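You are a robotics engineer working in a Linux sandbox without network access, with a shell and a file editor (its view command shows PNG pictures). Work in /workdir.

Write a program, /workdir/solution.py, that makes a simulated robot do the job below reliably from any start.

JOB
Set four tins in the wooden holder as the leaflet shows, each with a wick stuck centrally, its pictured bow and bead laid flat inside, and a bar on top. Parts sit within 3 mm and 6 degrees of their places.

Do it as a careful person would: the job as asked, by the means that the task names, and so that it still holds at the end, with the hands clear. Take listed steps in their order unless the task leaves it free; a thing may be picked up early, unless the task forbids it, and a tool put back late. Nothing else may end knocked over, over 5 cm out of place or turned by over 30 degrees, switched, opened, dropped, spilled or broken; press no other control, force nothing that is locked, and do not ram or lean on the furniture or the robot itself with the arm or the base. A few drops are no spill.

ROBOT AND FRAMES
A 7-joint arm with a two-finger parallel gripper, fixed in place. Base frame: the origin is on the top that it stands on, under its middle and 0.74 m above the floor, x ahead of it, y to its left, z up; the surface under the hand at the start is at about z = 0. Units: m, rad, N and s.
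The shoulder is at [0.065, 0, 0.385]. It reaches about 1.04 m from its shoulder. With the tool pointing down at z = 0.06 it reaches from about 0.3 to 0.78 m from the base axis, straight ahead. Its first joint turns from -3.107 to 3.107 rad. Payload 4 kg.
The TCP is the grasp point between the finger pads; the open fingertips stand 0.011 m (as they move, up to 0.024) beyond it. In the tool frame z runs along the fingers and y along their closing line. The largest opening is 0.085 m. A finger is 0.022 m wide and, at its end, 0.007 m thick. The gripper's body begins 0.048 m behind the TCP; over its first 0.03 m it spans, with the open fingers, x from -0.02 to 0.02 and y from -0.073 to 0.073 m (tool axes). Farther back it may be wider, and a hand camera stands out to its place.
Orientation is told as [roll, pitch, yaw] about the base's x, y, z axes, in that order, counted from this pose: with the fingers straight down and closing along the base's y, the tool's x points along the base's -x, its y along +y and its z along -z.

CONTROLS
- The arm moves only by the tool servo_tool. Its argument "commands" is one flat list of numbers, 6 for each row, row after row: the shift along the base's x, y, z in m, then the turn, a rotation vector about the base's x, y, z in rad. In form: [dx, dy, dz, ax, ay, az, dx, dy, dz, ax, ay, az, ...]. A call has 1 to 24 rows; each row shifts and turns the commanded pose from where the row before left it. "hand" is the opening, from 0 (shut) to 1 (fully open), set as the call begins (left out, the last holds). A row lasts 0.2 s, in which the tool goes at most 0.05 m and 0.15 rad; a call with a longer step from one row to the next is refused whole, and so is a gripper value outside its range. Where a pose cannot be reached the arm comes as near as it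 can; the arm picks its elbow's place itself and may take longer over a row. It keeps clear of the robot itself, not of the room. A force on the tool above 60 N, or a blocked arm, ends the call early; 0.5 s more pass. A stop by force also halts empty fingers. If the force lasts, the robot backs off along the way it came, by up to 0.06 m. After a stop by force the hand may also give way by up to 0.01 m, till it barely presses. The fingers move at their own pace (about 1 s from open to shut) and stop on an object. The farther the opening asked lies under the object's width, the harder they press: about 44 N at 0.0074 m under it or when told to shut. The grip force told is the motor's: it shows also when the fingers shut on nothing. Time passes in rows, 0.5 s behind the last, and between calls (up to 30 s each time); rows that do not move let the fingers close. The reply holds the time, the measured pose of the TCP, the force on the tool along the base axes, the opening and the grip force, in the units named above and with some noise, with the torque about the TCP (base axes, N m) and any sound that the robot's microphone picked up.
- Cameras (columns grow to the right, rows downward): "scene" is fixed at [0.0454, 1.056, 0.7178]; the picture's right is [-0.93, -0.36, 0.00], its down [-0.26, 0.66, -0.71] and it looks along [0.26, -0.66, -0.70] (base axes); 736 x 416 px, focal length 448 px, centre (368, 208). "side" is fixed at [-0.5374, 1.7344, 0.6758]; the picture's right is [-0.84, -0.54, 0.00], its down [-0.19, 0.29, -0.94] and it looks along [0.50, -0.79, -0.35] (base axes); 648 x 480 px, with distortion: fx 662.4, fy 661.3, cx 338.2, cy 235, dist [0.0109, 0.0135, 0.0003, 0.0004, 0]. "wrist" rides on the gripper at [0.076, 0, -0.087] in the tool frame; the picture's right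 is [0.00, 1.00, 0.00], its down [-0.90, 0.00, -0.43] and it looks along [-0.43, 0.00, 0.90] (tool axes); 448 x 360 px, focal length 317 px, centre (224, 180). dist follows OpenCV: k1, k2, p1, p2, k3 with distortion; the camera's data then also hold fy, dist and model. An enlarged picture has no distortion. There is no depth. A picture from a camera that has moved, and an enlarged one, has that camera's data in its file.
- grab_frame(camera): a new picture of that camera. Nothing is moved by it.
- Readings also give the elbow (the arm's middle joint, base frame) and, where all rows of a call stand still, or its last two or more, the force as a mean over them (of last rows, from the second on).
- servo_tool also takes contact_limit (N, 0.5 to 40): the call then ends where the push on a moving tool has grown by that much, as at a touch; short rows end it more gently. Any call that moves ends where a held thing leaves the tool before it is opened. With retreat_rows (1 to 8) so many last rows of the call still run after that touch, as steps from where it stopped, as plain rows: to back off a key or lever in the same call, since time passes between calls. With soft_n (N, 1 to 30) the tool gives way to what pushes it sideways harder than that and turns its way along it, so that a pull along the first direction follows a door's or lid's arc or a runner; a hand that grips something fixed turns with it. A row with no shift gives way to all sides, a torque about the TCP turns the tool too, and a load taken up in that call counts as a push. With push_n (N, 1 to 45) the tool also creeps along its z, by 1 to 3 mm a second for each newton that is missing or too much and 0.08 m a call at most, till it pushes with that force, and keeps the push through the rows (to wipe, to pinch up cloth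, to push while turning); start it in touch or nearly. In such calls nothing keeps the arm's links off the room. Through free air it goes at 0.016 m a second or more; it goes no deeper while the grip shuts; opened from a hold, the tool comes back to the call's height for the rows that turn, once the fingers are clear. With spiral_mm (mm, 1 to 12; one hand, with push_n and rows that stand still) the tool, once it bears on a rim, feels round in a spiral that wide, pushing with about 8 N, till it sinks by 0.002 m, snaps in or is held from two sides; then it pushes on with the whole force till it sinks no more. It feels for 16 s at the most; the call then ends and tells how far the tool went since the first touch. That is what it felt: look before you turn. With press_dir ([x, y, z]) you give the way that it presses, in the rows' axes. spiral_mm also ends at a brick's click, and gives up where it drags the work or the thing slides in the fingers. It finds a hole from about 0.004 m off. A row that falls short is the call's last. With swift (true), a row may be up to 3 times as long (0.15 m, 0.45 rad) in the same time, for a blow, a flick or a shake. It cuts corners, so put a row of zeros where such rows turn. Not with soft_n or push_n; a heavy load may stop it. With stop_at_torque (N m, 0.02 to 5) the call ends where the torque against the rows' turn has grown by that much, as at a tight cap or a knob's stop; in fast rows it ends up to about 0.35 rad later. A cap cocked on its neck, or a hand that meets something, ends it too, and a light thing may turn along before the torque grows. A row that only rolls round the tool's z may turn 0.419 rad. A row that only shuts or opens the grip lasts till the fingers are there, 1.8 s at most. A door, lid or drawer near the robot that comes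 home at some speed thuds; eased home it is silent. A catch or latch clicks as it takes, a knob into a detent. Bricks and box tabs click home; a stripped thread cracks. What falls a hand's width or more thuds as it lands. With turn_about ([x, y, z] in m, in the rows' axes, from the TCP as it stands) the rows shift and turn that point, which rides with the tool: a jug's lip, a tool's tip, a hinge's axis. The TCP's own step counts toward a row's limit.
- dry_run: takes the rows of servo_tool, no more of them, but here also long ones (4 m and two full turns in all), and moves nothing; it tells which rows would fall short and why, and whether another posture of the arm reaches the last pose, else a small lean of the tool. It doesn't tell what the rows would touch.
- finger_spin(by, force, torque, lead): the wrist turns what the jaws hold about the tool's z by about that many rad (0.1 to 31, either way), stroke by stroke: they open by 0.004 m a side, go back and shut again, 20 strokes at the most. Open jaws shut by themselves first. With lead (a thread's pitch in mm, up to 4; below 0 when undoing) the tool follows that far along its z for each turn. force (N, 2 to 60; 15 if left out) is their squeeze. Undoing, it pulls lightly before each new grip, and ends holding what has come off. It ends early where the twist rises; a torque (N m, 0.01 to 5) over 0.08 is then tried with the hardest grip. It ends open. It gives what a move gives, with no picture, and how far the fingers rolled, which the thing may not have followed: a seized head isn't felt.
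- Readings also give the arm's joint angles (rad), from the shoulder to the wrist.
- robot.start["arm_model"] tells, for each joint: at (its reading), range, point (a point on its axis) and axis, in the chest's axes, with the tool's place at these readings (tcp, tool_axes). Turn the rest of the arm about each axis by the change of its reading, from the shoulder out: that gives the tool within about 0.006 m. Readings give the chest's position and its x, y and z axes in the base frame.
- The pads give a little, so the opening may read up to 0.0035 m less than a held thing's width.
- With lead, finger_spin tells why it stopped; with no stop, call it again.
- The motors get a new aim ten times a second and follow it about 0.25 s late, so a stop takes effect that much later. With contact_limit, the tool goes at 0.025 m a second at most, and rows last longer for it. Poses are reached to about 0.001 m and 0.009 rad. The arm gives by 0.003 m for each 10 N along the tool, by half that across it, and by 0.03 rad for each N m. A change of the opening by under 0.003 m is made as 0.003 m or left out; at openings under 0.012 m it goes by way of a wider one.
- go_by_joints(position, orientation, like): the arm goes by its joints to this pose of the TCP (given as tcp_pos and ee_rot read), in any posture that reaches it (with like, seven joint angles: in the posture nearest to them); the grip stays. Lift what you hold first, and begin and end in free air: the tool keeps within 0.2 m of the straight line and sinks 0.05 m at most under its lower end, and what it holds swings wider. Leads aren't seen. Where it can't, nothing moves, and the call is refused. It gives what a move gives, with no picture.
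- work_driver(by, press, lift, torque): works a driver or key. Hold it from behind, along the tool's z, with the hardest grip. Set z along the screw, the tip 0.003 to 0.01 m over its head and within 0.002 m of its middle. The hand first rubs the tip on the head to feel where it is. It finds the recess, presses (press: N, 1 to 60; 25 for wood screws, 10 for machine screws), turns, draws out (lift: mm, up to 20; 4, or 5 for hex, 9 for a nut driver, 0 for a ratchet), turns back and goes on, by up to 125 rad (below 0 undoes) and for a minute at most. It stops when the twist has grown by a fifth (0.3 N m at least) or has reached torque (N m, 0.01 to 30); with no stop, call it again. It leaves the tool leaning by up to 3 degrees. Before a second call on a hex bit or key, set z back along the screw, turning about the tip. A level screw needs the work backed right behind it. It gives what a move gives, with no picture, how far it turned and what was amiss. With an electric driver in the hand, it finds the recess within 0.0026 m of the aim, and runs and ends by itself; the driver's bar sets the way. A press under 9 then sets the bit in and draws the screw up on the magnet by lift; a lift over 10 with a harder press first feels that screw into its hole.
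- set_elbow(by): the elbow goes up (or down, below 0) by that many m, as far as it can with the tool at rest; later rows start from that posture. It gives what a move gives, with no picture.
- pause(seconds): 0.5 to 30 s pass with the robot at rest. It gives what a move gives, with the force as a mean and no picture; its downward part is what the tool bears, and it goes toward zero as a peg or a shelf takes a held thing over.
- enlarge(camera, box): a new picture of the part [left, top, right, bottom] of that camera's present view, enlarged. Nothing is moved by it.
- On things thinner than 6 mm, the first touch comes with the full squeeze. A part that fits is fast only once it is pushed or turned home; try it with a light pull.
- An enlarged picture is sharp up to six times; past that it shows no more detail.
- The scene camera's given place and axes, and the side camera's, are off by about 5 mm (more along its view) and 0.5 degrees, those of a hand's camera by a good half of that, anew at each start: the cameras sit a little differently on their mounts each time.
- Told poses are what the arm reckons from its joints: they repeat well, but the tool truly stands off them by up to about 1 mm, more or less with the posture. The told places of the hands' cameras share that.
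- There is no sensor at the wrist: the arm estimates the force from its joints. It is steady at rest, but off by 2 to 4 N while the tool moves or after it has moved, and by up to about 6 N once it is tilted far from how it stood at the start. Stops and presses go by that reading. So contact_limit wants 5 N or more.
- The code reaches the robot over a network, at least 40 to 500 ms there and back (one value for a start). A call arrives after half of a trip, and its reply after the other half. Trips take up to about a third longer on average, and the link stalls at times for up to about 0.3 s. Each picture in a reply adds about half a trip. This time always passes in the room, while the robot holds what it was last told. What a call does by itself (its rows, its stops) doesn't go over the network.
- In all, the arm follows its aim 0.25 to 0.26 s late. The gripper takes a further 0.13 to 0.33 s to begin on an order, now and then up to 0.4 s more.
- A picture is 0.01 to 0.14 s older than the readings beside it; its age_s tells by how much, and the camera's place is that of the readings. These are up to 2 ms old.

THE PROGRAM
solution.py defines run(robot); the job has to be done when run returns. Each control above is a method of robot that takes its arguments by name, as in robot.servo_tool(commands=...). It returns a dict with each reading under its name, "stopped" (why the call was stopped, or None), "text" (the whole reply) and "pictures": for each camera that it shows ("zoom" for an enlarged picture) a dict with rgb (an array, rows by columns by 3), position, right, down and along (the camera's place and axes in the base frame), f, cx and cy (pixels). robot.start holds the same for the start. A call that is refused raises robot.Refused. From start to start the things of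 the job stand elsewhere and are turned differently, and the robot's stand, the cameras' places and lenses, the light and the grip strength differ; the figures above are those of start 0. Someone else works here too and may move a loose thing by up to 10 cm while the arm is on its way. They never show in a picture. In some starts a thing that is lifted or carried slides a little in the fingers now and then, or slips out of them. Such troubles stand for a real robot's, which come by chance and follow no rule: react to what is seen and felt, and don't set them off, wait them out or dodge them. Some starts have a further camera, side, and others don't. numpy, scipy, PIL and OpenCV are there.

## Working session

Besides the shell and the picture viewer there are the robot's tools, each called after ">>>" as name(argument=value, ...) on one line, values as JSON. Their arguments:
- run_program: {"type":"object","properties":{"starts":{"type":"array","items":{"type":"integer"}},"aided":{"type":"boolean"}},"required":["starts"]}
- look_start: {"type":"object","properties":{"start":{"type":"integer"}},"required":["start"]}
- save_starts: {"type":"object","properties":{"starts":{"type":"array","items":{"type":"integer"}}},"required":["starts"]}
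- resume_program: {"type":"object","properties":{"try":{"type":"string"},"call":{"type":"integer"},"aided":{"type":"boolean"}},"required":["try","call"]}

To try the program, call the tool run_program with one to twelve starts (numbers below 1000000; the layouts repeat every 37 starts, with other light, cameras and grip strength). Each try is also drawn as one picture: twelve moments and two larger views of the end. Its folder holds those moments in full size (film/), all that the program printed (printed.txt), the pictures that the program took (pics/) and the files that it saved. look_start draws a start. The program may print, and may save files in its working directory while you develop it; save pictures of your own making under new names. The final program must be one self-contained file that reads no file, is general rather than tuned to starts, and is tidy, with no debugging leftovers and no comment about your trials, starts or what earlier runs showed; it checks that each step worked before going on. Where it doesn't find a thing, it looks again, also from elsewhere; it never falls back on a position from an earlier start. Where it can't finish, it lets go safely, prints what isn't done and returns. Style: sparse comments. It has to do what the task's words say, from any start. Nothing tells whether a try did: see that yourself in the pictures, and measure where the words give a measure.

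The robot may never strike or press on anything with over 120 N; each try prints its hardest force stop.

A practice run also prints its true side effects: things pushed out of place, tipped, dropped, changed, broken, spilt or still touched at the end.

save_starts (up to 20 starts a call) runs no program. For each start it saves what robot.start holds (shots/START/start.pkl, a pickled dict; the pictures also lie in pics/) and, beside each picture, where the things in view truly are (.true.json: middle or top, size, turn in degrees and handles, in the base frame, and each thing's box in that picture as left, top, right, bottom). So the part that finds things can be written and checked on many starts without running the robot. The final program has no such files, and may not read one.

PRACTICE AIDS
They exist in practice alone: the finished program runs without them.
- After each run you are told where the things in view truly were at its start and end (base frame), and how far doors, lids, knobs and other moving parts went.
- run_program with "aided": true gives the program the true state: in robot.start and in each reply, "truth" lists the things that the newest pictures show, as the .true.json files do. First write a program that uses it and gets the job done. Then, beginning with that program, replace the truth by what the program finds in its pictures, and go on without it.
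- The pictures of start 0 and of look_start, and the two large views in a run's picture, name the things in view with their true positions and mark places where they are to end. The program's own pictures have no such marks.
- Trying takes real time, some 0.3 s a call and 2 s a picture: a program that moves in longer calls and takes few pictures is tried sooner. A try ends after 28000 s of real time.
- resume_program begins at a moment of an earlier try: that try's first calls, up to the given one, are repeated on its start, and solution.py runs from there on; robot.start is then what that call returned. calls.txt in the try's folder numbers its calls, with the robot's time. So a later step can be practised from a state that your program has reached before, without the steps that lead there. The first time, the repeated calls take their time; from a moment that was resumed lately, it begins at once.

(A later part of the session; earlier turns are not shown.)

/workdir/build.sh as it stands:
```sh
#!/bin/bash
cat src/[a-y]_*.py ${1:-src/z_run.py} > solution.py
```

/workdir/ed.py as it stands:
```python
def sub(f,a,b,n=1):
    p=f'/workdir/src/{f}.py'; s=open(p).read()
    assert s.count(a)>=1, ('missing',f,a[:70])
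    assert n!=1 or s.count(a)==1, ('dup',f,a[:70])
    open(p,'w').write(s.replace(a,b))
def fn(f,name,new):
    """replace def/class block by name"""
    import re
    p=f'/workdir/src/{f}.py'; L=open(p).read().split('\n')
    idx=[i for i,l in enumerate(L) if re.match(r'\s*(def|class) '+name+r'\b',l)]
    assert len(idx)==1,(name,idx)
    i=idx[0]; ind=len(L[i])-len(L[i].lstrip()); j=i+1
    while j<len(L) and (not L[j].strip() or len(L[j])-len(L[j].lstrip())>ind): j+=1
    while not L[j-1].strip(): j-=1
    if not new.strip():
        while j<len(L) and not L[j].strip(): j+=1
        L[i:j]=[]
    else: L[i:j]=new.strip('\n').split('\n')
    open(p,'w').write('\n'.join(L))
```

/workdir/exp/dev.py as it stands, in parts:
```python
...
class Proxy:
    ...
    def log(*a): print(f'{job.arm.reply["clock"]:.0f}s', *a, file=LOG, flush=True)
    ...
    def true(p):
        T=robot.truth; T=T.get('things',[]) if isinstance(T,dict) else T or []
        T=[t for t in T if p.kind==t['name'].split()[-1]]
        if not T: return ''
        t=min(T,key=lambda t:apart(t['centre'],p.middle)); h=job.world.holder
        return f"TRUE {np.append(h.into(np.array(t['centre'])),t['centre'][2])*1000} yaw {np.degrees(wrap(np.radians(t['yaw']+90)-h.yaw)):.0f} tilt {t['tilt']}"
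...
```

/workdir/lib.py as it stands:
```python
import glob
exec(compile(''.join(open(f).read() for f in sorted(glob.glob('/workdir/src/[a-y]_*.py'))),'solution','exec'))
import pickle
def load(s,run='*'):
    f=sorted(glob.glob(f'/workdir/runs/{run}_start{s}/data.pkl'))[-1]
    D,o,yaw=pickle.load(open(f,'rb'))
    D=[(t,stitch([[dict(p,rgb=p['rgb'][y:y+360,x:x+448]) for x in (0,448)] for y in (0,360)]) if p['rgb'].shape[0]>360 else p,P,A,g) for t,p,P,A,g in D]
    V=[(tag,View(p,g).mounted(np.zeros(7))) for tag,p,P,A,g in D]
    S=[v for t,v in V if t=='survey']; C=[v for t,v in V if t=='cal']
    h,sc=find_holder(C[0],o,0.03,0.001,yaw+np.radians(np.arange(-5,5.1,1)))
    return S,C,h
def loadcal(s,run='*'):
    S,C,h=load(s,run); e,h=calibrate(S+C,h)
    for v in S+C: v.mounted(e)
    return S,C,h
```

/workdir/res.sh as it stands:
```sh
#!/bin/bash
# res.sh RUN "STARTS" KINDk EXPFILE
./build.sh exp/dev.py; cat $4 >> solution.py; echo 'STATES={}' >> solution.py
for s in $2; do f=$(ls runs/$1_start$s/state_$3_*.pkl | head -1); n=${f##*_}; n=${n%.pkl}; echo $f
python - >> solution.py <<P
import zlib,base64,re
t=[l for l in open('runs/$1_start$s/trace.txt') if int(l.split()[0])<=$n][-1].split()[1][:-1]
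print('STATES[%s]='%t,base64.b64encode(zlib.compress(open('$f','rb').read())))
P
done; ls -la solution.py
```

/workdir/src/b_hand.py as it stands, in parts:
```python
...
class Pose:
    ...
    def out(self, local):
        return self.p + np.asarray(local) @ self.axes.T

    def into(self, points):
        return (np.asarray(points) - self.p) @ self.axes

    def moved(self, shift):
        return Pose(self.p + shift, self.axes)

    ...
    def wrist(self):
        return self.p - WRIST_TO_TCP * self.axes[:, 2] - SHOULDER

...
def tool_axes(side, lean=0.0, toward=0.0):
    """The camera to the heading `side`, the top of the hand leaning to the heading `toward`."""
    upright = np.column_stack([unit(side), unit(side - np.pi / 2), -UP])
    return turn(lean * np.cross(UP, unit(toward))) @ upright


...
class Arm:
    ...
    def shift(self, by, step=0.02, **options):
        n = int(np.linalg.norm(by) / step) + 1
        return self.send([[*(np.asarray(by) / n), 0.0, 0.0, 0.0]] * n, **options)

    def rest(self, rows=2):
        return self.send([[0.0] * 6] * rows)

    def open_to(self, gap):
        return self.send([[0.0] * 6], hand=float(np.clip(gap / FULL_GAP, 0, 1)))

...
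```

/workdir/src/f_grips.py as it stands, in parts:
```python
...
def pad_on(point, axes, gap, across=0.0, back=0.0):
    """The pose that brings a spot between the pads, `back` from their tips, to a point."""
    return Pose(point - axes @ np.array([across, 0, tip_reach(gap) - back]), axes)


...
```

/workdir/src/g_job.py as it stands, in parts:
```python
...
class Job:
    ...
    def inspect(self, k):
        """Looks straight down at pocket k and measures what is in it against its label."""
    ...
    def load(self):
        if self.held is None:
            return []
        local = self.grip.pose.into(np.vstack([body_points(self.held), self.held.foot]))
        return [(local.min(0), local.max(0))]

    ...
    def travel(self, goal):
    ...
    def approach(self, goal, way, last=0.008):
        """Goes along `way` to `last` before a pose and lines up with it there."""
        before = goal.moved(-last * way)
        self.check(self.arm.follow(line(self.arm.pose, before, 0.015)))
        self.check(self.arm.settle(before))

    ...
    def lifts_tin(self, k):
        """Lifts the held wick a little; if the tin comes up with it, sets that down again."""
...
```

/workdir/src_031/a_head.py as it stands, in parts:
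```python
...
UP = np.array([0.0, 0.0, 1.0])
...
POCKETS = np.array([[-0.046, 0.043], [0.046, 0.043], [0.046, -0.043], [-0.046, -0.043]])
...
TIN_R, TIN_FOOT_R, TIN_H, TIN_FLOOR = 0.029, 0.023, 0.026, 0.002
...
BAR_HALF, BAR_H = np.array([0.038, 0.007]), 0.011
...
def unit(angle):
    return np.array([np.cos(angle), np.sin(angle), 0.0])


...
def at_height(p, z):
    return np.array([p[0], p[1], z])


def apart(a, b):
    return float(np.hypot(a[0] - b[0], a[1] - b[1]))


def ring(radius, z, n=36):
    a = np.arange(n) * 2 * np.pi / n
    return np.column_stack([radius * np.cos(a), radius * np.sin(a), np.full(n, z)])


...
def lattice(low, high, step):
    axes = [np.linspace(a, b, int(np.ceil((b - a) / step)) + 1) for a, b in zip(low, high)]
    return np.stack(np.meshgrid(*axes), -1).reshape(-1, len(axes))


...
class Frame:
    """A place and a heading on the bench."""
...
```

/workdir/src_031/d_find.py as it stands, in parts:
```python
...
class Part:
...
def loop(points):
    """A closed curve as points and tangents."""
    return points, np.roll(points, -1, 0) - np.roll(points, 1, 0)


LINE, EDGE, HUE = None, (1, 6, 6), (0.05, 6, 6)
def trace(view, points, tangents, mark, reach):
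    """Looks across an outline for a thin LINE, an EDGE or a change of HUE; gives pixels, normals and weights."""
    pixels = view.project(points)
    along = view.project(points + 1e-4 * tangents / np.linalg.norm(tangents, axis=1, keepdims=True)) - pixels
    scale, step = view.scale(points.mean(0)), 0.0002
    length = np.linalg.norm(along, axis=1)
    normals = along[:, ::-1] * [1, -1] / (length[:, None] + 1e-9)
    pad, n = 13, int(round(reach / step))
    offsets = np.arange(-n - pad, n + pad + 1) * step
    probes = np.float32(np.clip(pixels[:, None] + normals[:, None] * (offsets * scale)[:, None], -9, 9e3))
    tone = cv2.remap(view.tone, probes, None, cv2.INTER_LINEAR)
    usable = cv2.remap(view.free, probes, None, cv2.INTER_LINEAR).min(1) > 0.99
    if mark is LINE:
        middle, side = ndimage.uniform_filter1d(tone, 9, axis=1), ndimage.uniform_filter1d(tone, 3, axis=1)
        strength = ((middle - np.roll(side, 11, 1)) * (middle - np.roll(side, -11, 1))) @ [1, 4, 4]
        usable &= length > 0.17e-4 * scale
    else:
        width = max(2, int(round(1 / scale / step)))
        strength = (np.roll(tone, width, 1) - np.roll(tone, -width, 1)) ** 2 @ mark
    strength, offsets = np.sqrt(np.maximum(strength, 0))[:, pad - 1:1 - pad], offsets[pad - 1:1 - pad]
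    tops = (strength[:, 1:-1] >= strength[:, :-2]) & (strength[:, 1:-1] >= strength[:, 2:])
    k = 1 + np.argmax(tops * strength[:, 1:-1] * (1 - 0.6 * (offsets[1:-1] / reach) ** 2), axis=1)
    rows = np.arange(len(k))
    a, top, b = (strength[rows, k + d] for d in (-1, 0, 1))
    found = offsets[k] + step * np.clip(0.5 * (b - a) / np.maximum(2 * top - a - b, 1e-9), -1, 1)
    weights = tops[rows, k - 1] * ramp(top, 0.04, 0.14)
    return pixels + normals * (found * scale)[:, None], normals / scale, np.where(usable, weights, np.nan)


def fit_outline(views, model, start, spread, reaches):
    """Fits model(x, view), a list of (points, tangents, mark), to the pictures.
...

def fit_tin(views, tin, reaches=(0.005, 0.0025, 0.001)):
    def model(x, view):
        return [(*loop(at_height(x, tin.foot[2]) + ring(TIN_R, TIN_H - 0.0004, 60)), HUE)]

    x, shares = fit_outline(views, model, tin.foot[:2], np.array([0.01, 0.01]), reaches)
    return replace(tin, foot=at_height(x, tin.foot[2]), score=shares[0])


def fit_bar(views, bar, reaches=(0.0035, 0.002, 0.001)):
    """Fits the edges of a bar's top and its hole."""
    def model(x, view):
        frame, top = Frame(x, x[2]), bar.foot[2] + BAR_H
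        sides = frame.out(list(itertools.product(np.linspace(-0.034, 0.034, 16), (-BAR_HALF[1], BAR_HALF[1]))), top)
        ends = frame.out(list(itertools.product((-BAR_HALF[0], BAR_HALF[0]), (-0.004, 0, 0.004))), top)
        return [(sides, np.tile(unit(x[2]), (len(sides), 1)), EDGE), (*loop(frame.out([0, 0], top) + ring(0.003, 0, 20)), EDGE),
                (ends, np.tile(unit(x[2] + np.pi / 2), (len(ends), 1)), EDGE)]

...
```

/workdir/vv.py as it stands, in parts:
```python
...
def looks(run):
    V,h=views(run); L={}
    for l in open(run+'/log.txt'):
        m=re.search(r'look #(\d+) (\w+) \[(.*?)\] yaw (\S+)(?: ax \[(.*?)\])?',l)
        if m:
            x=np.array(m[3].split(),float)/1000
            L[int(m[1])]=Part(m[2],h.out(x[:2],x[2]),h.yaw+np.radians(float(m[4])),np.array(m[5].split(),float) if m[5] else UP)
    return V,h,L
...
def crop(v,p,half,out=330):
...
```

```bash
cd /workdir; python - <<'E'
from vv import *
V,h,L=looks('runs/041_start5')
ks=sorted(L); print(ks,len(V))
f=Frame(np.mean([L[k].foot for k in ks],0),L[ks[0]].yaw)
ims=[]
for k in (ks[0],ks[3]):
    for x in (0.038,0,-0.038):
        im,mark=crop(V[k],f.out([x,0],BAR_H),0.011,210)
        mark(f.out([0,0],BAR_H)+ring(0.003,0,16)); mark(f.out(lattice(-BAR_HALF,BAR_HALF,0.002)[[abs(p[0])>.0379 or abs(p[1])>.0069 for p in lattice(-BAR_HALF,BAR_HALF,0.002)]],BAR_H))
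        ims.append(im)
p=h.out(POCKETS[0]+[0.0003,-0.0003],0.006)
for k in (1,3,7):
    im,mark=crop(V[k],p+0.026*UP,0.036,420); mark(p+ring(TIN_R,TIN_H-0.0004,40)); ims.append(im)
import cv2
cv2.imwrite('pics/m.png',np.vstack([np.hstack(ims[:6]),np.hstack(ims[6:])]))
E
```

```text
[30, 31, 32, 33, 34, 35, 36, 37] 38
```

View /workdir/pics/m.png

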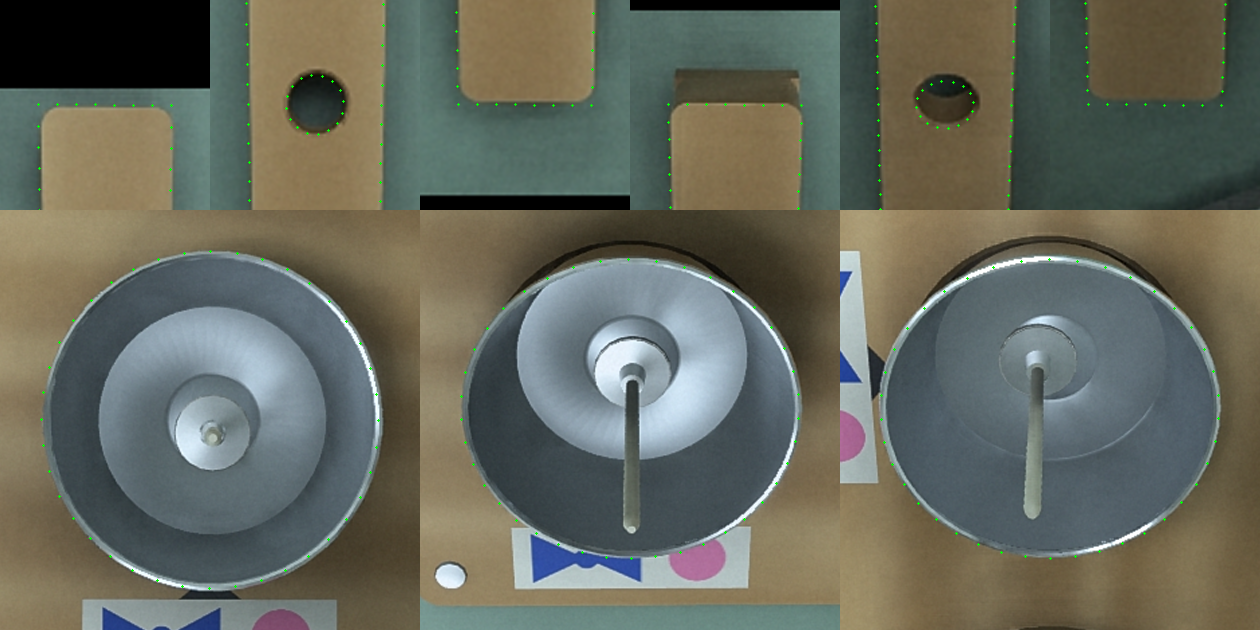

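```bash
cd /workdir; python - <<'E'
from vv import *
V,h,L=looks('runs/041_start5')
def ft(views,tin,R,dz,lim,reaches=(0.005,0.0025,0.001)):
    def model(x,view):
        pts,tan=loop(ring(R,TIN_H-dz,60))
        eye=view.position-tin.foot-pts
        keep=(eye[:,:2]*pts[:,:2]).sum(1)/R<lim*eye[:,2]
        return [(at_height(x,tin.foot[2])+pts[keep],tan[keep],HUE)]
    x,sh=fit_outline(views,model,tin.foot[:2],np.array([.01,.01]),reaches)
    return replace(tin,foot=at_height(x,tin.foot[2]),score=sh[0])
for R,dz,lim in ((0.029,.0004,9),(0.029,.0004,0.1),(0.029,.0004,0.0),(0.0288,.0004,0.0),(0.0288,.0008,0.0),(0.0288,.0008,-0.1),(0.029,.0008,0.0)):
    out=[]
    for i in range(1,30,2):
        k=0 if i<12 else 1; f=Frame(h.out(POCKETS[k],0.006),h.yaw)
        t=ft([V[i]],Part('tin',f.origin),R,dz,lim); c=f.into(V[i].position)
        out.append((k,*c,*f.into(t.foot)*1000))
    out=np.array(out); res=[]
    for k in (0,1):
        o=out[out[:,0]==k]; top=o[np.hypot(o[:,1],o[:,2])<.02]; m=top[:,3:].mean(0)
        for r in o:
            n=np.hypot(r[1],r[2])
            if n>.02: res.append(((r[3:]-m)@r[1:3]/n))
    print(R,dz,lim,np.round(res,2),round(np.mean(res),2))
ks=sorted(L); f=Frame(np.mean([L[k].foot for k in ks],0),L[ks[0]].yaw)
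def fb(views,bar,H,r,half,reaches=(0.0035,0.002,0.001)):
    def model(x, view):
        frame, top = Frame(x, x[2]), bar.foot[2] + H
        sides = frame.out(list(itertools.product(np.linspace(-0.034, 0.034, 16), (-BAR_HALF[1], BAR_HALF[1]))), top)
        ends = frame.out(list(itertools.product((-half, half), (-0.004, 0, 0.004))), top)
        return [(sides, np.tile(unit(x[2]), (len(sides), 1)), EDGE), (*loop(frame.out([0, 0], top) + ring(r, 0, 20)), EDGE),
                (ends, np.tile(unit(x[2] + np.pi / 2), (len(ends), 1)), EDGE)]
    x, shares = fit_outline(views, model, [*bar.foot[:2], bar.yaw], np.array([0.01, 0.01, 0.2]), reaches)
    return replace(bar, foot=at_height(x, bar.foot[2]), yaw=x[2], score=min(shares[:2]))
for H,r,half in ((.011,.003,.038),(.011,.0032,.0379),(.0105,.0032,.0379),(.010,.0032,.038)):
    print(H,r,np.array([f.into(fb([V[k]],L[k],H,r,half).foot)[0]*1000 for k in ks]))
import json,glob
for t in json.load(open(glob.glob('shots/5/pics/*wrist.true.json')[0] if glob.glob('shots/5/pics/*wrist.true.json') else glob.glob('shots/5/*/*.true.json')[0]))['things'][:3]: print(t)
E
```

```text
0.029 0.0004 9 [0.42 1.18 1.21 0.68 0.78 0.95 0.46 0.73 0.41] 0.76
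0.029 0.0004 0.1 [ 0.12  0.35  0.48 -0.02  0.24  0.11  0.16  0.02  0.16] 0.18
0.029 0.0004 0.0 [ 0.1   0.33  0.45 -0.05  0.19  0.1   0.15 -0.06  0.14] 0.15
0.0288 0.0004 0.0 [-0.37  0.31  0.45 -0.64  0.22 -0.11 -0.12 -0.12 -0.12] -0.05
0.0288 0.0008 0.0 [-0.76 -0.17  0.27 -0.98 -0.09 -0.46 -0.33 -0.39 -0.3 ] -0.36
0.0288 0.0008 -0.1 [-0.79 -0.18  0.26 -0.99 -0.06 -0.48 -0.37 -0.39 -0.38] -0.38
0.029 0.0008 0.0 [-0.32  0.08  0.25 -0.49  0.   -0.14 -0.23 -0.27 -0.24] -0.15
0.011 0.003 [ 0.39  0.71  0.91  0.74 -0.41 -0.69 -0.8  -0.92]
0.011 0.0032 [ 0.12  0.64  0.84  0.67 -0.12 -0.68 -0.76 -0.87]
0.0105 0.0032 [ 0.01  0.42  0.51  0.28 -0.06 -0.46 -0.46 -0.5 ]
0.01 0.0032 [-0.06  0.2   0.24 -0.04  0.02 -0.24 -0.18 -0.15]
{'name': 'unwicked tin', 'centre': [0.151, 0.612, 0.013], 'size': [0.057, 0.057, 0.026], 'yaw': 170.0, 'tilt': 0, 'foot_top_z': [0.0, 0.026]}
{'name': 'tabbed wick', 'centre': [0.115, 0.343, 0.027], 'size': [0.015, 0.015, 0.054], 'yaw': 168.0, 'tilt': 0, 'foot_top_z': [0.0, 0.054]}
{'name': 'puffy black bow', 'centre': [0.251, 0.297, 0.008], 'size': [0.023, 0.013, 0.008], 'yaw': -80.0, 'tilt': 0, 'foot_top_z': [0.004, 0.012], 'box': [87, 28, 108, 44]}
```

```bash
cd /workdir; python - <<'E'
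from ed import *
fn('d_find','fit_tin','''
def fit_tin(views, tin, reaches=(0.005, 0.0025, 0.001)):
    """Fits a tin's rim; where the outer wall shows below it, the hue changes too far out."""
    rim, along = loop(ring(TIN_R, TIN_H - 0.0005, 60))

    def model(x, view):
        eye = view.position - tin.foot - rim
        wall = (eye * rim)[:, :2].sum(1) / TIN_R > 0.15 * eye[:, 2]
        return [(at_height(x, tin.foot[2]) + rim, along, np.where(wall[:, None, None], EDGE, HUE))]

    x, shares = fit_outline(views, model, tin.foot[:2], np.array([0.01, 0.01]), reaches)
    return replace(tin, foot=at_height(x, tin.foot[2]), score=shares[0])
''')
sub('d_find',"strength = (np.roll(tone, width, 1) - np.roll(tone, -width, 1)) ** 2 @ mark","strength = ((np.roll(tone, width, 1) - np.roll(tone, -width, 1)) ** 2 * mark).sum(-1)")
sub('d_find',"frame, top = Frame(x, x[2]), bar.foot[2] + BAR_H\n","frame, top = Frame(x, x[2]), bar.foot[2] + BAR_H - 0.0008\n")
sub('d_find',"ring(0.003, 0, 20)","ring(0.0032, 0, 20)")
E
./build.sh; head -20 lib.py; python - <<'E'
from vv import *
V,h,L=looks('runs/041_start5')
out=[]
for i in range(1,30,2):
    k=0 if i<12 else 1; f=Frame(h.out(POCKETS[k],0.006),h.yaw)
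    t=fit_tin([V[i]],Part('tin',f.origin)); c=f.into(V[i].position)
    out.append((k,*c,*f.into(t.foot)*1000))
out=np.array(out); res=[]
for k in (0,1):
    o=out[out[:,0]==k]; top=o[np.hypot(o[:,1],o[:,2])<.02]; m=top[:,3:].mean(0)
    for r in o:
        n=np.hypot(r[1],r[2])
        if n>.02: res.append(((r[3:]-m)@r[1:3]/n))
print(np.round(res,2),round(np.mean(res),2))
# in-run sights: compare with the preceding top view
for s in range(6):
    V,h,L=looks(f'runs/038_start{s}'); last={}; D={}
    kind=None
    for l in open(f'runs/038_start{s}/log.txt'):
        m=re.search(r'PLAN \w+ (\w+)',l)
        if m: kind=m[1]; first=True
        m=re.search(r'INSPECT #\d+ (\d) \| tin \[(.*?)\]',l)
        if m: last[int(m[1])]=np.array(m[2].split(),float)
        m=re.search(r'look #(\d+) tin',l)
        if m and kind!='tin' and first:
            first=False; i=int(m[1]); k=int(np.argmin([apart(L[i].foot,h.out(p)) for p in POCKETS])); f=Frame(h.out(POCKETS[k],0.006),h.yaw)
            c=f.into(V[i].position); c/=np.linalg.norm(c); t=fit_tin([V[i]],L[i])
            D.setdefault(kind,[]).append(((f.into(L[i].foot)*1000-last[k])@c,(f.into(t.foot)*1000-last[k])@c))
    print(s,{k:(np.round(np.array(v)[:,0],1).tolist(),np.round(np.array(v)[:,1],1).tolist()) for k,v in D.items()})
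E
cat > exp/bond.py <<'E'
def experiment(job,log):
    arm=job.arm
    for k in range(4):
        wick=job.done['wick'][k]; 
        job.inspect(k)
        arm.open_to(0.012)
        pose=pad_on(wick.foot+0.046*UP,tool_axes(job.holder.yaw+np.pi/2),0.0023,back=0.008)
        job.travel(pose.moved(0.03*UP)); job.approach(pose,-UP,0.0); arm.open_to(0); arm.rest(2)
        log('LIFT',k,arm.gap,job.lifts_tin(k)); arm.open_to(0.014); arm.rest(1); arm.shift(0.05*UP)
E
./res.sh 038 4 bar0 exp/bond.py
```

```text
import glob
exec(compile(''.join(open(f).read() for f in sorted(glob.glob('/workdir/src/[a-y]_*.py'))),'solution','exec'))
import pickle
def load(s,run='*'):
    f=sorted(glob.glob(f'/workdir/runs/{run}_start{s}/data.pkl'))[-1]
    D,o,yaw=pickle.load(open(f,'rb'))
    D=[(t,stitch([[dict(p,rgb=p['rgb'][y:y+360,x:x+448]) for x in (0,448)] for y in (0,360)]) if p['rgb'].shape[0]>360 else p,P,A,g) for t,p,P,A,g in D]
    V=[(tag,View(p,g).mounted(np.zeros(7))) for tag,p,P,A,g in D]
    S=[v for t,v in V if t=='survey']; C=[v for t,v in V if t=='cal']
    h,sc=find_holder(C[0],o,0.03,0.001,yaw+np.radians(np.arange(-5,5.1,1)))
    return S,C,h
def loadcal(s,run='*'):
    S,C,h=load(s,run); e,h=calibrate(S+C,h)
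    for v in S+C: v.mounted(e)
    return S,C,h
[0.34 0.96 1.12 0.52 0.69 0.72 0.42 0.66 0.35] 0.64
0 {'wick': ([0.7, 0.7, 0.4, 0.4], [0.6, 0.6, 0.4, 0.4]), 'bow': ([0.2, 0.3, 0.5, 0.2], [0.2, 0.2, 0.4, 0.2]), 'bead': ([0.2, 0.2, 0.3, 0.1], [0.2, 0.1, 0.2, 0.0]), 'bar': ([0.8, 0.7, 0.6, 0.6], [0.7, 0.7, 0.6, 0.6])}
1 {'wick': ([1.2, 1.1, 0.6, 0.5], [1.0, 1.0, 0.6, 0.4]), 'bow': ([0.7, 0.9], [0.7, 0.7])}
2 {'wick': ([1.0, 1.1, 1.1, 0.6], [0.9, 1.0, 1.1, 0.6]), 'bow': ([0.4, 0.5, 1.0, 0.1], [0.4, 0.4, 0.9, 0.1]), 'bead': ([0.4, 0.6, 0.6, 0.1], [0.4, 0.5, 0.5, 0.1]), 'bar': ([1.1, 1.3, 0.8, 0.8], [0.9, 1.2, 0.8, 0.8])}
3 {'wick': ([1.1, 1.2, 0.9, 1.0], [1.0, 1.0, 0.8, 1.0]), 'bow': ([0.5, 0.7, 0.7, 0.6], [0.4, 0.6, 0.6, 0.6]), 'bead': ([0.3, 0.4, 0.6, 0.5], [0.3, 0.3, 0.5, 0.5]), 'bar': ([1.1, 1.0, 0.9], [0.9, 0.9, 0.9])}
4 {'wick': ([1.1, 1.2, 1.3, 1.3], [0.9, 1.1, 1.3, 1.3]), 'bow': ([1.0, 1.2, 1.0, 1.1], [1.0, 1.1, 0.8, 1.1]), 'bead': ([1.0, 0.7, 1.0, 1.0], [0.9, 0.6, 0.9, 1.0]), 'bar': ([1.4, 1.4, 1.3, 1.1], [1.2, 1.3, 1.3, 1.1])}
5 {'wick': ([0.9, 0.8, 0.5, 0.6], [0.7, 0.6, 0.5, 0.6]), 'bow': ([0.5, 0.9, 0.6, 0.4], [0.5, 0.8, 0.5, 0.4]), 'bead': ([0.4, 0.5, 0.7, 0.4], [0.4, 0.4, 0.6, 0.4]), 'bar': ([0.9, 0.9, 0.6, 0.6], [0.7, 0.7, 0.6, 0.6])}
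runs/038_start4/state_bar0_915.pkl
-rw-r--r-- 1 agent agent 605543 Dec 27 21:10 solution.py
```

```bash
cd /workdir && wc -l src/*.py && cat src/a_head.py src/b_hand.py
```

```text
  104 src/a_head.py
  226 src/b_hand.py
  177 src/c_view.py
  438 src/d_find.py
  178 src/e_world.py
  124 src/f_grips.py
  744 src/g_job.py
    9 src/z_run.py
 2000 total
"""Sets four candle tins in their holder, each with a wick, a bow, a bead and a bar."""
import itertools
from dataclasses import dataclass, field, replace
from functools import cached_property

import cv2
import numpy as np
from scipy import ndimage
from scipy.optimize import least_squares, minimize
from scipy.spatial import cKDTree
from scipy.spatial.transform import Rotation

UP = np.array([0.0, 0.0, 1.0])

# Sizes in metres. The holder's x runs from a label to its pocket, its y along the bars.
HOLDER_LOW, HOLDER_HIGH, HOLDER_TOP = np.array([-0.099, -0.0885]), np.array([0.0885, 0.0885]), 0.014
POCKETS = np.array([[-0.046, 0.043], [0.046, 0.043], [0.046, -0.043], [-0.046, -0.043]])
POCKET_R, POCKET_FLOOR = 0.026, 0.006
LABELS, LABEL_HALF = POCKETS + [-0.041, 0.0], np.array([0.0076, 0.024])
DISCS, SYMBOLS = LABELS + [0.0, -0.0134], LABELS + [0.0, 0.0091]
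TIN_R, TIN_FOOT_R, TIN_H, TIN_FLOOR = 0.029, 0.023, 0.026, 0.002
WICK_H, TAB_R, STEM_R = 0.054, 0.0075, 0.00115
BAR_HALF, BAR_H = np.array([0.038, 0.007]), 0.011
BEAD_R, BEAD_MID = 0.0074, 0.007
BOW_HALF, BOW_H = np.array([0.0065, 0.0115]), 0.008


class Trouble(Exception):
    """A step did not work out."""


def unit(angle):
    return np.array([np.cos(angle), np.sin(angle), 0.0])


def wrap(angle):
    return (angle + np.pi) % (2 * np.pi) - np.pi


def heading(v):
    return np.arctan2(v[1], v[0])


def turn(rotvec):
    return Rotation.from_rotvec(rotvec).as_matrix()


def at_height(p, z):
    return np.array([p[0], p[1], z])


def apart(a, b):
    return float(np.hypot(a[0] - b[0], a[1] - b[1]))


def ring(radius, z, n=36):
    a = np.arange(n) * 2 * np.pi / n
    return np.column_stack([radius * np.cos(a), radius * np.sin(a), np.full(n, z)])


def corners(low, high):
    return np.array(list(itertools.product(*zip(low, high))), float)


def lattice(low, high, step):
    axes = [np.linspace(a, b, int(np.ceil((b - a) / step)) + 1) for a, b in zip(low, high)]
    return np.stack(np.meshgrid(*axes), -1).reshape(-1, len(axes))


@dataclass
class Frame:
    """A place and a heading on the bench."""
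    origin: np.ndarray
    yaw: float = 0.0

    def out(self, local, z=0.0):
        local = np.asarray(local, float)
        return (at_height(self.origin, z) + local[..., :1] * unit(self.yaw)
                + local[..., 1:2] * unit(self.yaw + np.pi / 2))

    def into(self, points):
        d = np.asarray(points)[..., :2] - self.origin[:2]
        return np.stack([d @ unit(self.yaw)[:2], d @ unit(self.yaw + np.pi / 2)[:2]], -1)


class Grid:
    """A square raster about the origin of a frame; columns follow its x and rows its y."""

    def __init__(self, frame, half, step):
        self.frame, self.step, self.mid = frame, step, int(round(half / step))
        axis = np.arange(-self.mid, self.mid + 1) * step
        self.local = np.stack(np.meshgrid(axis, axis), -1)
        self.shape = self.local.shape[:2]

    def points(self, z):
        return self.frame.out(self.local, z)

    def place(self, col, row, z=0.0):
        return self.frame.out((np.array([col, row]) - self.mid) * self.step, z)

    def cell(self, points):
        return self.frame.into(points) / self.step + self.mid


# ---------------------------------------------------------------- the hand and the arm

CAMERA_AT, CAMERA_TILT = np.array([0.076, 0.0, -0.0857]), 0.445
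CAMERA_AXES = np.array([[0, 1, 0], [-np.cos(CAMERA_TILT), 0, -np.sin(CAMERA_TILT)],
                        [-np.sin(CAMERA_TILT), 0, np.cos(CAMERA_TILT)]])
SHOULDER, WRIST_TO_TCP = np.array([0.06, 0.0, 0.385]), 0.3095
FULL_GAP, PAD_HALF = 0.085, 0.011


@dataclass
class Pose:
    """The TCP and the tool's axes (columns: camera side, closing line, fingers)."""
    p: np.ndarray
    axes: np.ndarray

    def out(self, local):
        return self.p + np.asarray(local) @ self.axes.T

    def into(self, points):
        return (np.asarray(points) - self.p) @ self.axes

    def moved(self, shift):
        return Pose(self.p + shift, self.axes)

    def above(self, z):
        return self.moved(max(0.0, z - self.p[2]) * UP)

    def backed(self, distance):
        return self.moved(-distance * self.axes[:, 2])

    @property
    def wrist(self):
        return self.p - WRIST_TO_TCP * self.axes[:, 2] - SHOULDER

    @property
    def tilt(self):
        axis = np.cross(UP, -self.axes[:, 2])
        return axis / max(np.linalg.norm(axis), 1e-9) * np.arccos(np.clip(-self.axes[2, 2], -1, 1))

    @property
    def twist(self):
        """How far the camera is turned from pointing away from the robot."""
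        return wrap(heading(turn(-self.tilt) @ self.axes[:, 0]) - heading(self.wrist))


def tool_axes(side, lean=0.0, toward=0.0):
    """The camera to the heading `side`, the top of the hand leaning to the heading `toward`."""
    upright = np.column_stack([unit(side), unit(side - np.pi / 2), -UP])
    return turn(lean * np.cross(UP, unit(toward))) @ upright


def tip_reach(gap):
    """How far the fingertips stand beyond the TCP."""
    return np.sqrt(0.0575 ** 2 - (gap / 2 - 0.0055) ** 2) - 0.033


def finger_boxes(gap):
    tip, y = tip_reach(gap), gap / 2
    one = [((-PAD_HALF, y, tip - 0.04), (PAD_HALF, y + 0.0075, tip)),
           ((-0.008, y, tip - 0.03), (0.008, y + 0.0135, tip - 0.008)),
           ((-0.0195, 0.9 * y, tip - 0.06), (0.0195, y + 0.03, tip - 0.032))]
    other = [((low[0], -high[1], low[2]), (high[0], -low[1], high[2])) for low, high in one]
    return one + other


def body_boxes(gap):
    half = 0.058 + 0.18 * gap
    return [((-0.022, -half, -0.085), (0.022, half, -0.045)),
            ((-0.046, -0.046, -0.35), (0.046, 0.046, -0.07)),
            ((0.03, -0.025, -0.125), (0.105, 0.025, -0.068)),
            ((0.03, -0.047, -0.21), (0.085, 0.047, -0.15)),
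            ((-0.075, -0.025, -0.11), (-0.03, 0.025, -0.055))]


def lowest(pose, boxes):
    return min(pose.out(corners(low, high))[:, 2].min() for low, high in boxes)


def camera_pose(target, distance, side, slant):
    """The pose from which the camera looks at a target; with slant 0 it looks straight down."""
    axes = tool_axes(side, CAMERA_TILT + slant, side + np.pi)
    return Pose(target - axes @ (distance * CAMERA_AXES[2] + CAMERA_AT), axes)


def wrist_bend(pose):
    """The fingers' direction along the forearm, below it and beside it, with the elbow up."""
    wrist, upper, fore = pose.wrist, 0.4207, 0.3144
    span, out = np.linalg.norm(wrist), unit(heading(wrist))
    slope = np.arccos(wrist[2] / span) + np.arccos(np.clip((fore ** 2 + span ** 2 - upper ** 2) / (2 * fore * span), -1, 1))
    forearm, beside = np.sin(slope) * out + np.cos(slope) * UP, np.cross(UP, out)
    return np.array([forearm, np.cross(beside, forearm), beside]) @ pose.axes[:, 2]


def within_reach(pose):
    wrist = pose.wrist
    return (np.linalg.norm(wrist) < 0.725 and np.hypot(*wrist[:2]) > 0.252 and abs(pose.twist) < 2.75
            and wrist_bend(pose)[0] > np.cos(1.95))


def sweep(start, twist, goal):
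    """Poses from start to goal that go round the robot and spare the last joint its stop."""
    a, b = start.wrist, goal.wrist
    swing = wrap(heading(b) - heading(a))
    size = max(np.linalg.norm(goal.p - start.p) / 0.035, np.linalg.norm(b - a) / 0.04, abs(swing) / 0.1,
               np.hypot(goal.twist - twist + swing, np.linalg.norm(goal.tilt - start.tilt)) / 0.12)
    poses = []
    for s in np.linspace(0, 1, int(size) + 2)[1:]:
        bearing = heading(a) + s * swing
        axes = turn(start.tilt + s * (goal.tilt - start.tilt)) @ tool_axes(bearing + twist + s * (goal.twist - twist))
        out = (1 - s) * np.hypot(*a[:2]) + s * np.hypot(*b[:2])
        p = SHOULDER + out * unit(bearing) + WRIST_TO_TCP * axes[:, 2]
        poses.append(Pose(at_height(p, start.p[2] + s * (goal.p[2] - start.p[2])), axes))
    return poses


def line(start, goal, step=0.03):
    spin = Rotation.from_matrix(goal.axes @ start.axes.T).as_rotvec()
    n = int(max(np.linalg.norm(goal.p - start.p) / step, np.linalg.norm(spin) / 0.12)) + 1
    return [Pose(start.p + (goal.p - start.p) * k / n, turn(spin * k / n) @ start.axes) for k in range(1, n + 1)]


def rows_of(start, poses):
    rows = []
    for a, b in zip([start] + poses, poses):
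        for c in line(a, b, 0.048):
            rows.append([*(c.p - a.p), *Rotation.from_matrix(c.axes @ a.axes.T).as_rotvec()])
            a = c
    return rows


class Arm:
    def __init__(self, robot):
        self.robot, self.level = robot, 0.0
        self.note(robot.start)

    def note(self, reply):
        self.reply, self.gap = reply, reply["finger_gap"]
        axes = Rotation.from_euler("xyz", reply["ee_rot"]).as_matrix() @ np.diag([-1.0, 1.0, -1.0])
        self.pose = Pose(np.array(reply["tcp_pos"]) - self.level * UP, axes)
        self.force = np.array(reply["wrist_force"], float)
        return reply["stopped"]

    @property
    def twist(self):
        q = self.reply["joint angles"]
        wound = q[6] + q[4] * np.cos(q[5])
        return wound + wrap(self.pose.twist - wound)

    def send(self, rows, **options):
        """Runs the rows, as far as the arm can follow them; tells why they were stopped, or None."""
        for batch in (np.array(rows[k:k + 24], float) for k in range(0, len(rows), 24)):
            goal = self.pose.p + batch[:, :3].sum(0)
            stopped = self.note(self.robot.servo_tool(commands=batch.ravel().tolist(), **options))
            if stopped or np.linalg.norm(goal - self.pose.p) > 0.02:
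                return stopped
        return None

    def at(self, goal, distance, angle):
        return np.linalg.norm(self.pose.p - goal.p) < distance and np.linalg.norm(self.pose.axes - goal.axes) < 1.41 * angle

    def follow(self, poses, **options):
        return self.send(rows_of(self.pose, poses) + [[0.0] * 6], **options)

    def shift(self, by, step=0.02, **options):
        n = int(np.linalg.norm(by) / step) + 1
        return self.send([[*(np.asarray(by) / n), 0.0, 0.0, 0.0]] * n, **options)

    def rest(self, rows=2):
        return self.send([[0.0] * 6] * rows)

    def open_to(self, gap):
        return self.send([[0.0] * 6], hand=float(np.clip(gap / FULL_GAP, 0, 1)))

    def settle(self, goal):
        """Works off what is left between the TCP and its goal."""
        for _ in range(3):
            miss = goal.p - self.pose.p
            if np.linalg.norm(miss) < 0.0007:
                break
            stopped = self.shift(0.5 * miss)
            if stopped:
                return stopped
        return None

    def glide(self, goal, way):
        """Closes in on a goal along a level way, never turning back: a joint that reverses jumps a little."""
        for most in (0.0004, 0.002, 0.002, 0.002, 0.002):
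            left = (goal.p - self.pose.p) @ way
            stopped = left > 0.00012 and self.shift(min(0.9 * left, most) * way)
            if stopped or left <= 0.00012:
                return stopped
        return None

    @property
    def flipped(self):
        """Whether the forearm has rolled over, so that the wrist's joints are near their stops."""
        return abs(self.reply["joint angles"][4]) > 1.9

    def unflip(self):
        """Rolls the forearm back; the tool swings out a little and returns to its pose."""
        q = self.reply["joint angles"]
        like = [heading(self.pose.wrist), q[1], 0.0, q[3], 0.0, -q[5], wrap(self.twist)]
        try:
            return self.note(self.robot.go_by_joints(position=list(self.reply["tcp_pos"]), orientation=list(self.reply["ee_rot"]),
                                                     like=[float(x) for x in like]))
        except self.robot.Refused:
            return None

    def raise_elbow(self):
        aside = (np.array(self.reply["elbow"]) - SHOULDER) @ unit(heading(self.pose.wrist) + np.pi / 2)
        if abs(aside) > 0.1:
            try:
                self.note(self.robot.set_elbow(by=0.1))
            except self.robot.Refused:
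                pass

    def can_follow(self, poses):
        keep = sorted(set(np.linspace(0, len(poses) - 1, 12).round().astype(int)))
        poses = [self.pose] + [poses[k] for k in keep]
        rows = [[*(b.p - a.p), *Rotation.from_matrix(b.axes @ a.axes.T).as_rotvec()] for a, b in zip(poses, poses[1:])]
        try:
            return "fall short" not in self.robot.dry_run(commands=[float(x) for row in rows for x in row])["text"]
        except self.robot.Refused:
            return False
```

```bash
cd /workdir && cat src/c_view.py
```

```text
# ---------------------------------------------------------------- pictures

class View:
    """A picture with its camera; for the hand's camera also the opening of the fingers."""

    def __init__(self, picture, gap=None):
        self.rgb = np.asarray(picture["rgb"], np.float32)
        self.told = np.array(picture["position"], float), np.array([picture[k] for k in ("right", "down", "along")], float)
        self.position, self.axes = self.told
        self.f, self.centre = picture["f"], np.array([picture["cx"], picture["cy"]]) - 0.5
        self.gap = gap
        self.free = np.ones(self.rgb.shape[:2], np.float32)

    def mounted(self, error):
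        """Allows for the camera sitting off its told place, and masks the fingers and the robot's stand."""
        position, axes = self.told[0] - error[6] * UP, self.told[1]
        self.position, self.axes = position + error[:3] @ axes, turn(error[3:6]).T @ axes
        tool = Pose(position - axes.T @ CAMERA_AXES @ CAMERA_AT, axes.T @ CAMERA_AXES)
        self.free[:] = 1
        for low, high in finger_boxes(self.gap):
            self.free[self.outline(tool.out(corners(low, high)))] = 0
        stand = corners(*STAND)
        if ((stand - self.position) @ self.axes[2]).min() > 0.02:
            self.free[self.outline(stand)] = 0
        return self

    def project(self, points):
        d = (np.asarray(points) - self.position) @ self.axes.T
        return self.centre + self.f * d[..., :2] / np.maximum(d[..., 2:], 1e-3)

    def ray_to(self, pixel, z):
        ray = np.append((np.asarray(pixel) - self.centre) / self.f, 1.0) @ self.axes
        return self.position + ray * (z - self.position[2]) / ray[2]

    def scale(self, point):
        """Pixels to the metre at a point."""
        return self.f / max((point - self.position) @ self.axes[2], 1e-3)

    def outline(self, points):
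        hull = cv2.convexHull(np.clip(self.project(points) * 8, -2e5, 2e5).astype(np.int32))
        return cv2.fillConvexPoly(np.zeros(self.free.shape, np.uint8), hull, 1, shift=3) > 0

    def sample(self, points, image=None):
        image = self.rgb if image is None else image
        pixels = np.clip(self.project(points), -9, 9e3).astype(np.float32)
        flat = pixels.reshape(-1, pixels.shape[-2], 2)
        values = cv2.remap(np.asarray(image, np.float32), flat, None, cv2.INTER_LINEAR)
        return values.reshape(pixels.shape[:-1] + image.shape[2:])

    def sees(self, points):
        return self.sample(points, self.free) > 0.99

    def warp(self, grid, z, image):
        """The image laid on a level grid at the height z."""
        first, across, down = grid.place(0, 0, z), grid.place(1, 0, z), grid.place(0, 1, z)
        lens = np.array([[self.f, 0, self.centre[0]], [0, self.f, self.centre[1]], [0, 0, 1]])
        matrix = lens @ self.axes @ np.column_stack([across - first, down - first, first - self.position])
        return cv2.warpPerspective(np.asarray(image, np.float32), matrix, grid.shape[::-1],
                                   flags=cv2.INTER_LINEAR | cv2.WARP_INVERSE_MAP)

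    @cached_property
    def tone(self):
        """Brightness and two colour ratios, as logarithms: shade and exposure change only the first."""
        r, g, b = np.moveaxis(np.log(cv2.GaussianBlur(self.rgb, (0, 0), 0.7) + 10), -1, 0)
        return np.dstack([(r + g + b) / 3, r - g, b - g])


def stitch(tiles):
    """One picture from two rows of two, with their exposures evened out."""
    def join(a, b):
        gain = np.median((a[:, -1].sum(-1) + 10) / (b[:, 0].sum(-1) + 10))
        return np.hstack([a / np.sqrt(gain), b * np.sqrt(gain)])

    upper, lower = (join(*(np.float32(tile["rgb"]) for tile in row)).swapaxes(0, 1) for row in tiles)
    return dict(tiles[0][0], rgb=np.ascontiguousarray(join(upper, lower).swapaxes(0, 1)))


def mosaic(views, grid, z, measure):
    """The mean of measure(view) over the views that see each cell, and their number."""
    total, count = 0.0, 0.0
    for view in views:
        seen = view.warp(grid, z, view.free) > 0.99
        values = view.warp(grid, z, measure(view))
        total, count = total + values * (seen if values.ndim == 2 else seen[..., None]), count + seen
    return np.float32(total / np.maximum(count if total.ndim == 2 else count[..., None], 1)), count


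def ramp(x, low, high):
    return np.clip((x - low) / (high - low), 0, 1)


def warmth(rgb):
    return (rgb[..., 0] - rgb[..., 2]) / (rgb.sum(-1) + 30)


def holder_pattern(local):
    wood = np.all((local > HOLDER_LOW) & (local < HOLDER_HIGH), -1)
    for label in LABELS:
        wood &= ~np.all(abs(local - label) < LABEL_HALF, -1)
    return wood.astype(np.float32)


def find_holder(view, about, half, step, yaws):
    """The best match of the wooden block with its four labels, and how good it is."""
    grid = Grid(Frame(about), half + 0.125, step)
    points = grid.points(HOLDER_TOP)
    image = warmth(view.sample(points))
    seen = view.sees(points)
    image = np.where(seen, image, np.median(image[seen]) if seen.any() else 0).astype(np.float32)
    patch = Grid(Frame(np.zeros(3)), 0.125, step)
    best = (0.0, None)
    for yaw in yaws:
        pattern = cv2.GaussianBlur(holder_pattern(Frame(np.zeros(3), yaw).into(patch.points(0))), (0, 0), 0.7)
        _, score, _, (col, row) = cv2.minMaxLoc(cv2.matchTemplate(image, pattern, cv2.TM_CCOEFF_NORMED))
        if score > best[0]:
            best = (score, Frame(grid.place(col + patch.mid, row + patch.mid), yaw))
    return best[1], best[0]


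def peak(scores):
    """The place of the highest score, between the cells, as (column, row), and that score."""
    _, top, _, (col, row) = cv2.minMaxLoc(scores)
    place = np.array([col, row], float)
    if 0 < col < scores.shape[1] - 1 and 0 < row < scores.shape[0] - 1:
        for k, (a, b) in enumerate((scores[row, [col - 1, col + 1]], scores[[row - 1, row + 1], col])):
            place[k] += 0.5 * (b - a) / max(2 * top - a - b, 1e-9)
    return place, top


def label_ink(local):
    """Masks of the bead's disc and of the bow's symbol on a label."""
    disc = np.linalg.norm(local - (DISCS - LABELS)[0], axis=-1) < 0.0058
    across, along = np.moveaxis(abs(local - (SYMBOLS - LABELS)[0]), -1, 0)
    return disc, (along < 0.0113) & (across < np.maximum(0.0016, 0.52 * along))


def find_label(view, holder, k):
    """The pixel at the middle of a label, or None."""
    grid = Grid(Frame(holder.out(LABELS[k]), holder.yaw), 0.036, 0.0003)
    points = grid.points(HOLDER_TOP)
    paper = np.all(abs(grid.local) < LABEL_HALF, -1)
    if not view.sees(points)[np.all(abs(grid.local) < LABEL_HALF + 0.005, -1)].all():
        return None
    rgb = view.sample(points)
    white = np.percentile(rgb[paper], 85, axis=0)
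    image = np.clip(((rgb / white).min(-1) - 0.6) / 0.35, 0, 1).astype(np.float32)
    disc, symbol = label_ink(grid.local)
    half = np.round((LABEL_HALF + 0.002) / grid.step).astype(int)
    pattern = cv2.GaussianBlur((paper & ~disc & ~symbol).astype(np.float32), (0, 0), 1.5)
    pattern = pattern[grid.mid - half[1]:grid.mid + half[1] + 1, grid.mid - half[0]:grid.mid + half[0] + 1]
    place, score = peak(cv2.matchTemplate(image, pattern, cv2.TM_CCOEFF_NORMED))
    return view.project(grid.place(*(place + half), HOLDER_TOP)) if score > 0.65 else None


def calibrate(views, holder):
    """From the labels: the hand camera's mounting error with the bench's height, and the holder's frame."""
    sights = [(view, k, find_label(view, holder, k)) for view in views for k in range(4)]
    sights = [sight for sight in sights if sight[2] is not None]
    if len(sights) < 14:
        raise Trouble("the holder's labels were not seen often enough")

    def misses(x):
        labels = Frame(x[6:9], x[9]).out(LABELS, HOLDER_TOP + x[8])
        camera_turn, out = turn(x[3:6]), []
        for view, k, pixel in sights:
            position, axes = view.told
            d = ((labels[k] - position) @ axes.T - x[:3]) @ camera_turn
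            out.append((view.centre + view.f * d[:2] / d[2] - pixel) * d[2] / view.f / 0.0004)
        return np.concatenate(out + [x[:3] / 0.006, x[3:6] / 0.01, x[8:9] / 0.002])

    fit = least_squares(misses, np.r_[np.zeros(6), holder.origin[:2], 0.0, holder.yaw], loss="soft_l1", x_scale=0.001)
    spread = 0.0004 * np.median(abs(fit.fun[:-7]))
    if spread > 0.001:
        raise Trouble("the hand's camera could not be calibrated")
    return np.append(fit.x[:6], fit.x[8]), Frame(at_height(fit.x[6:8], 0.0), fit.x[9])
```

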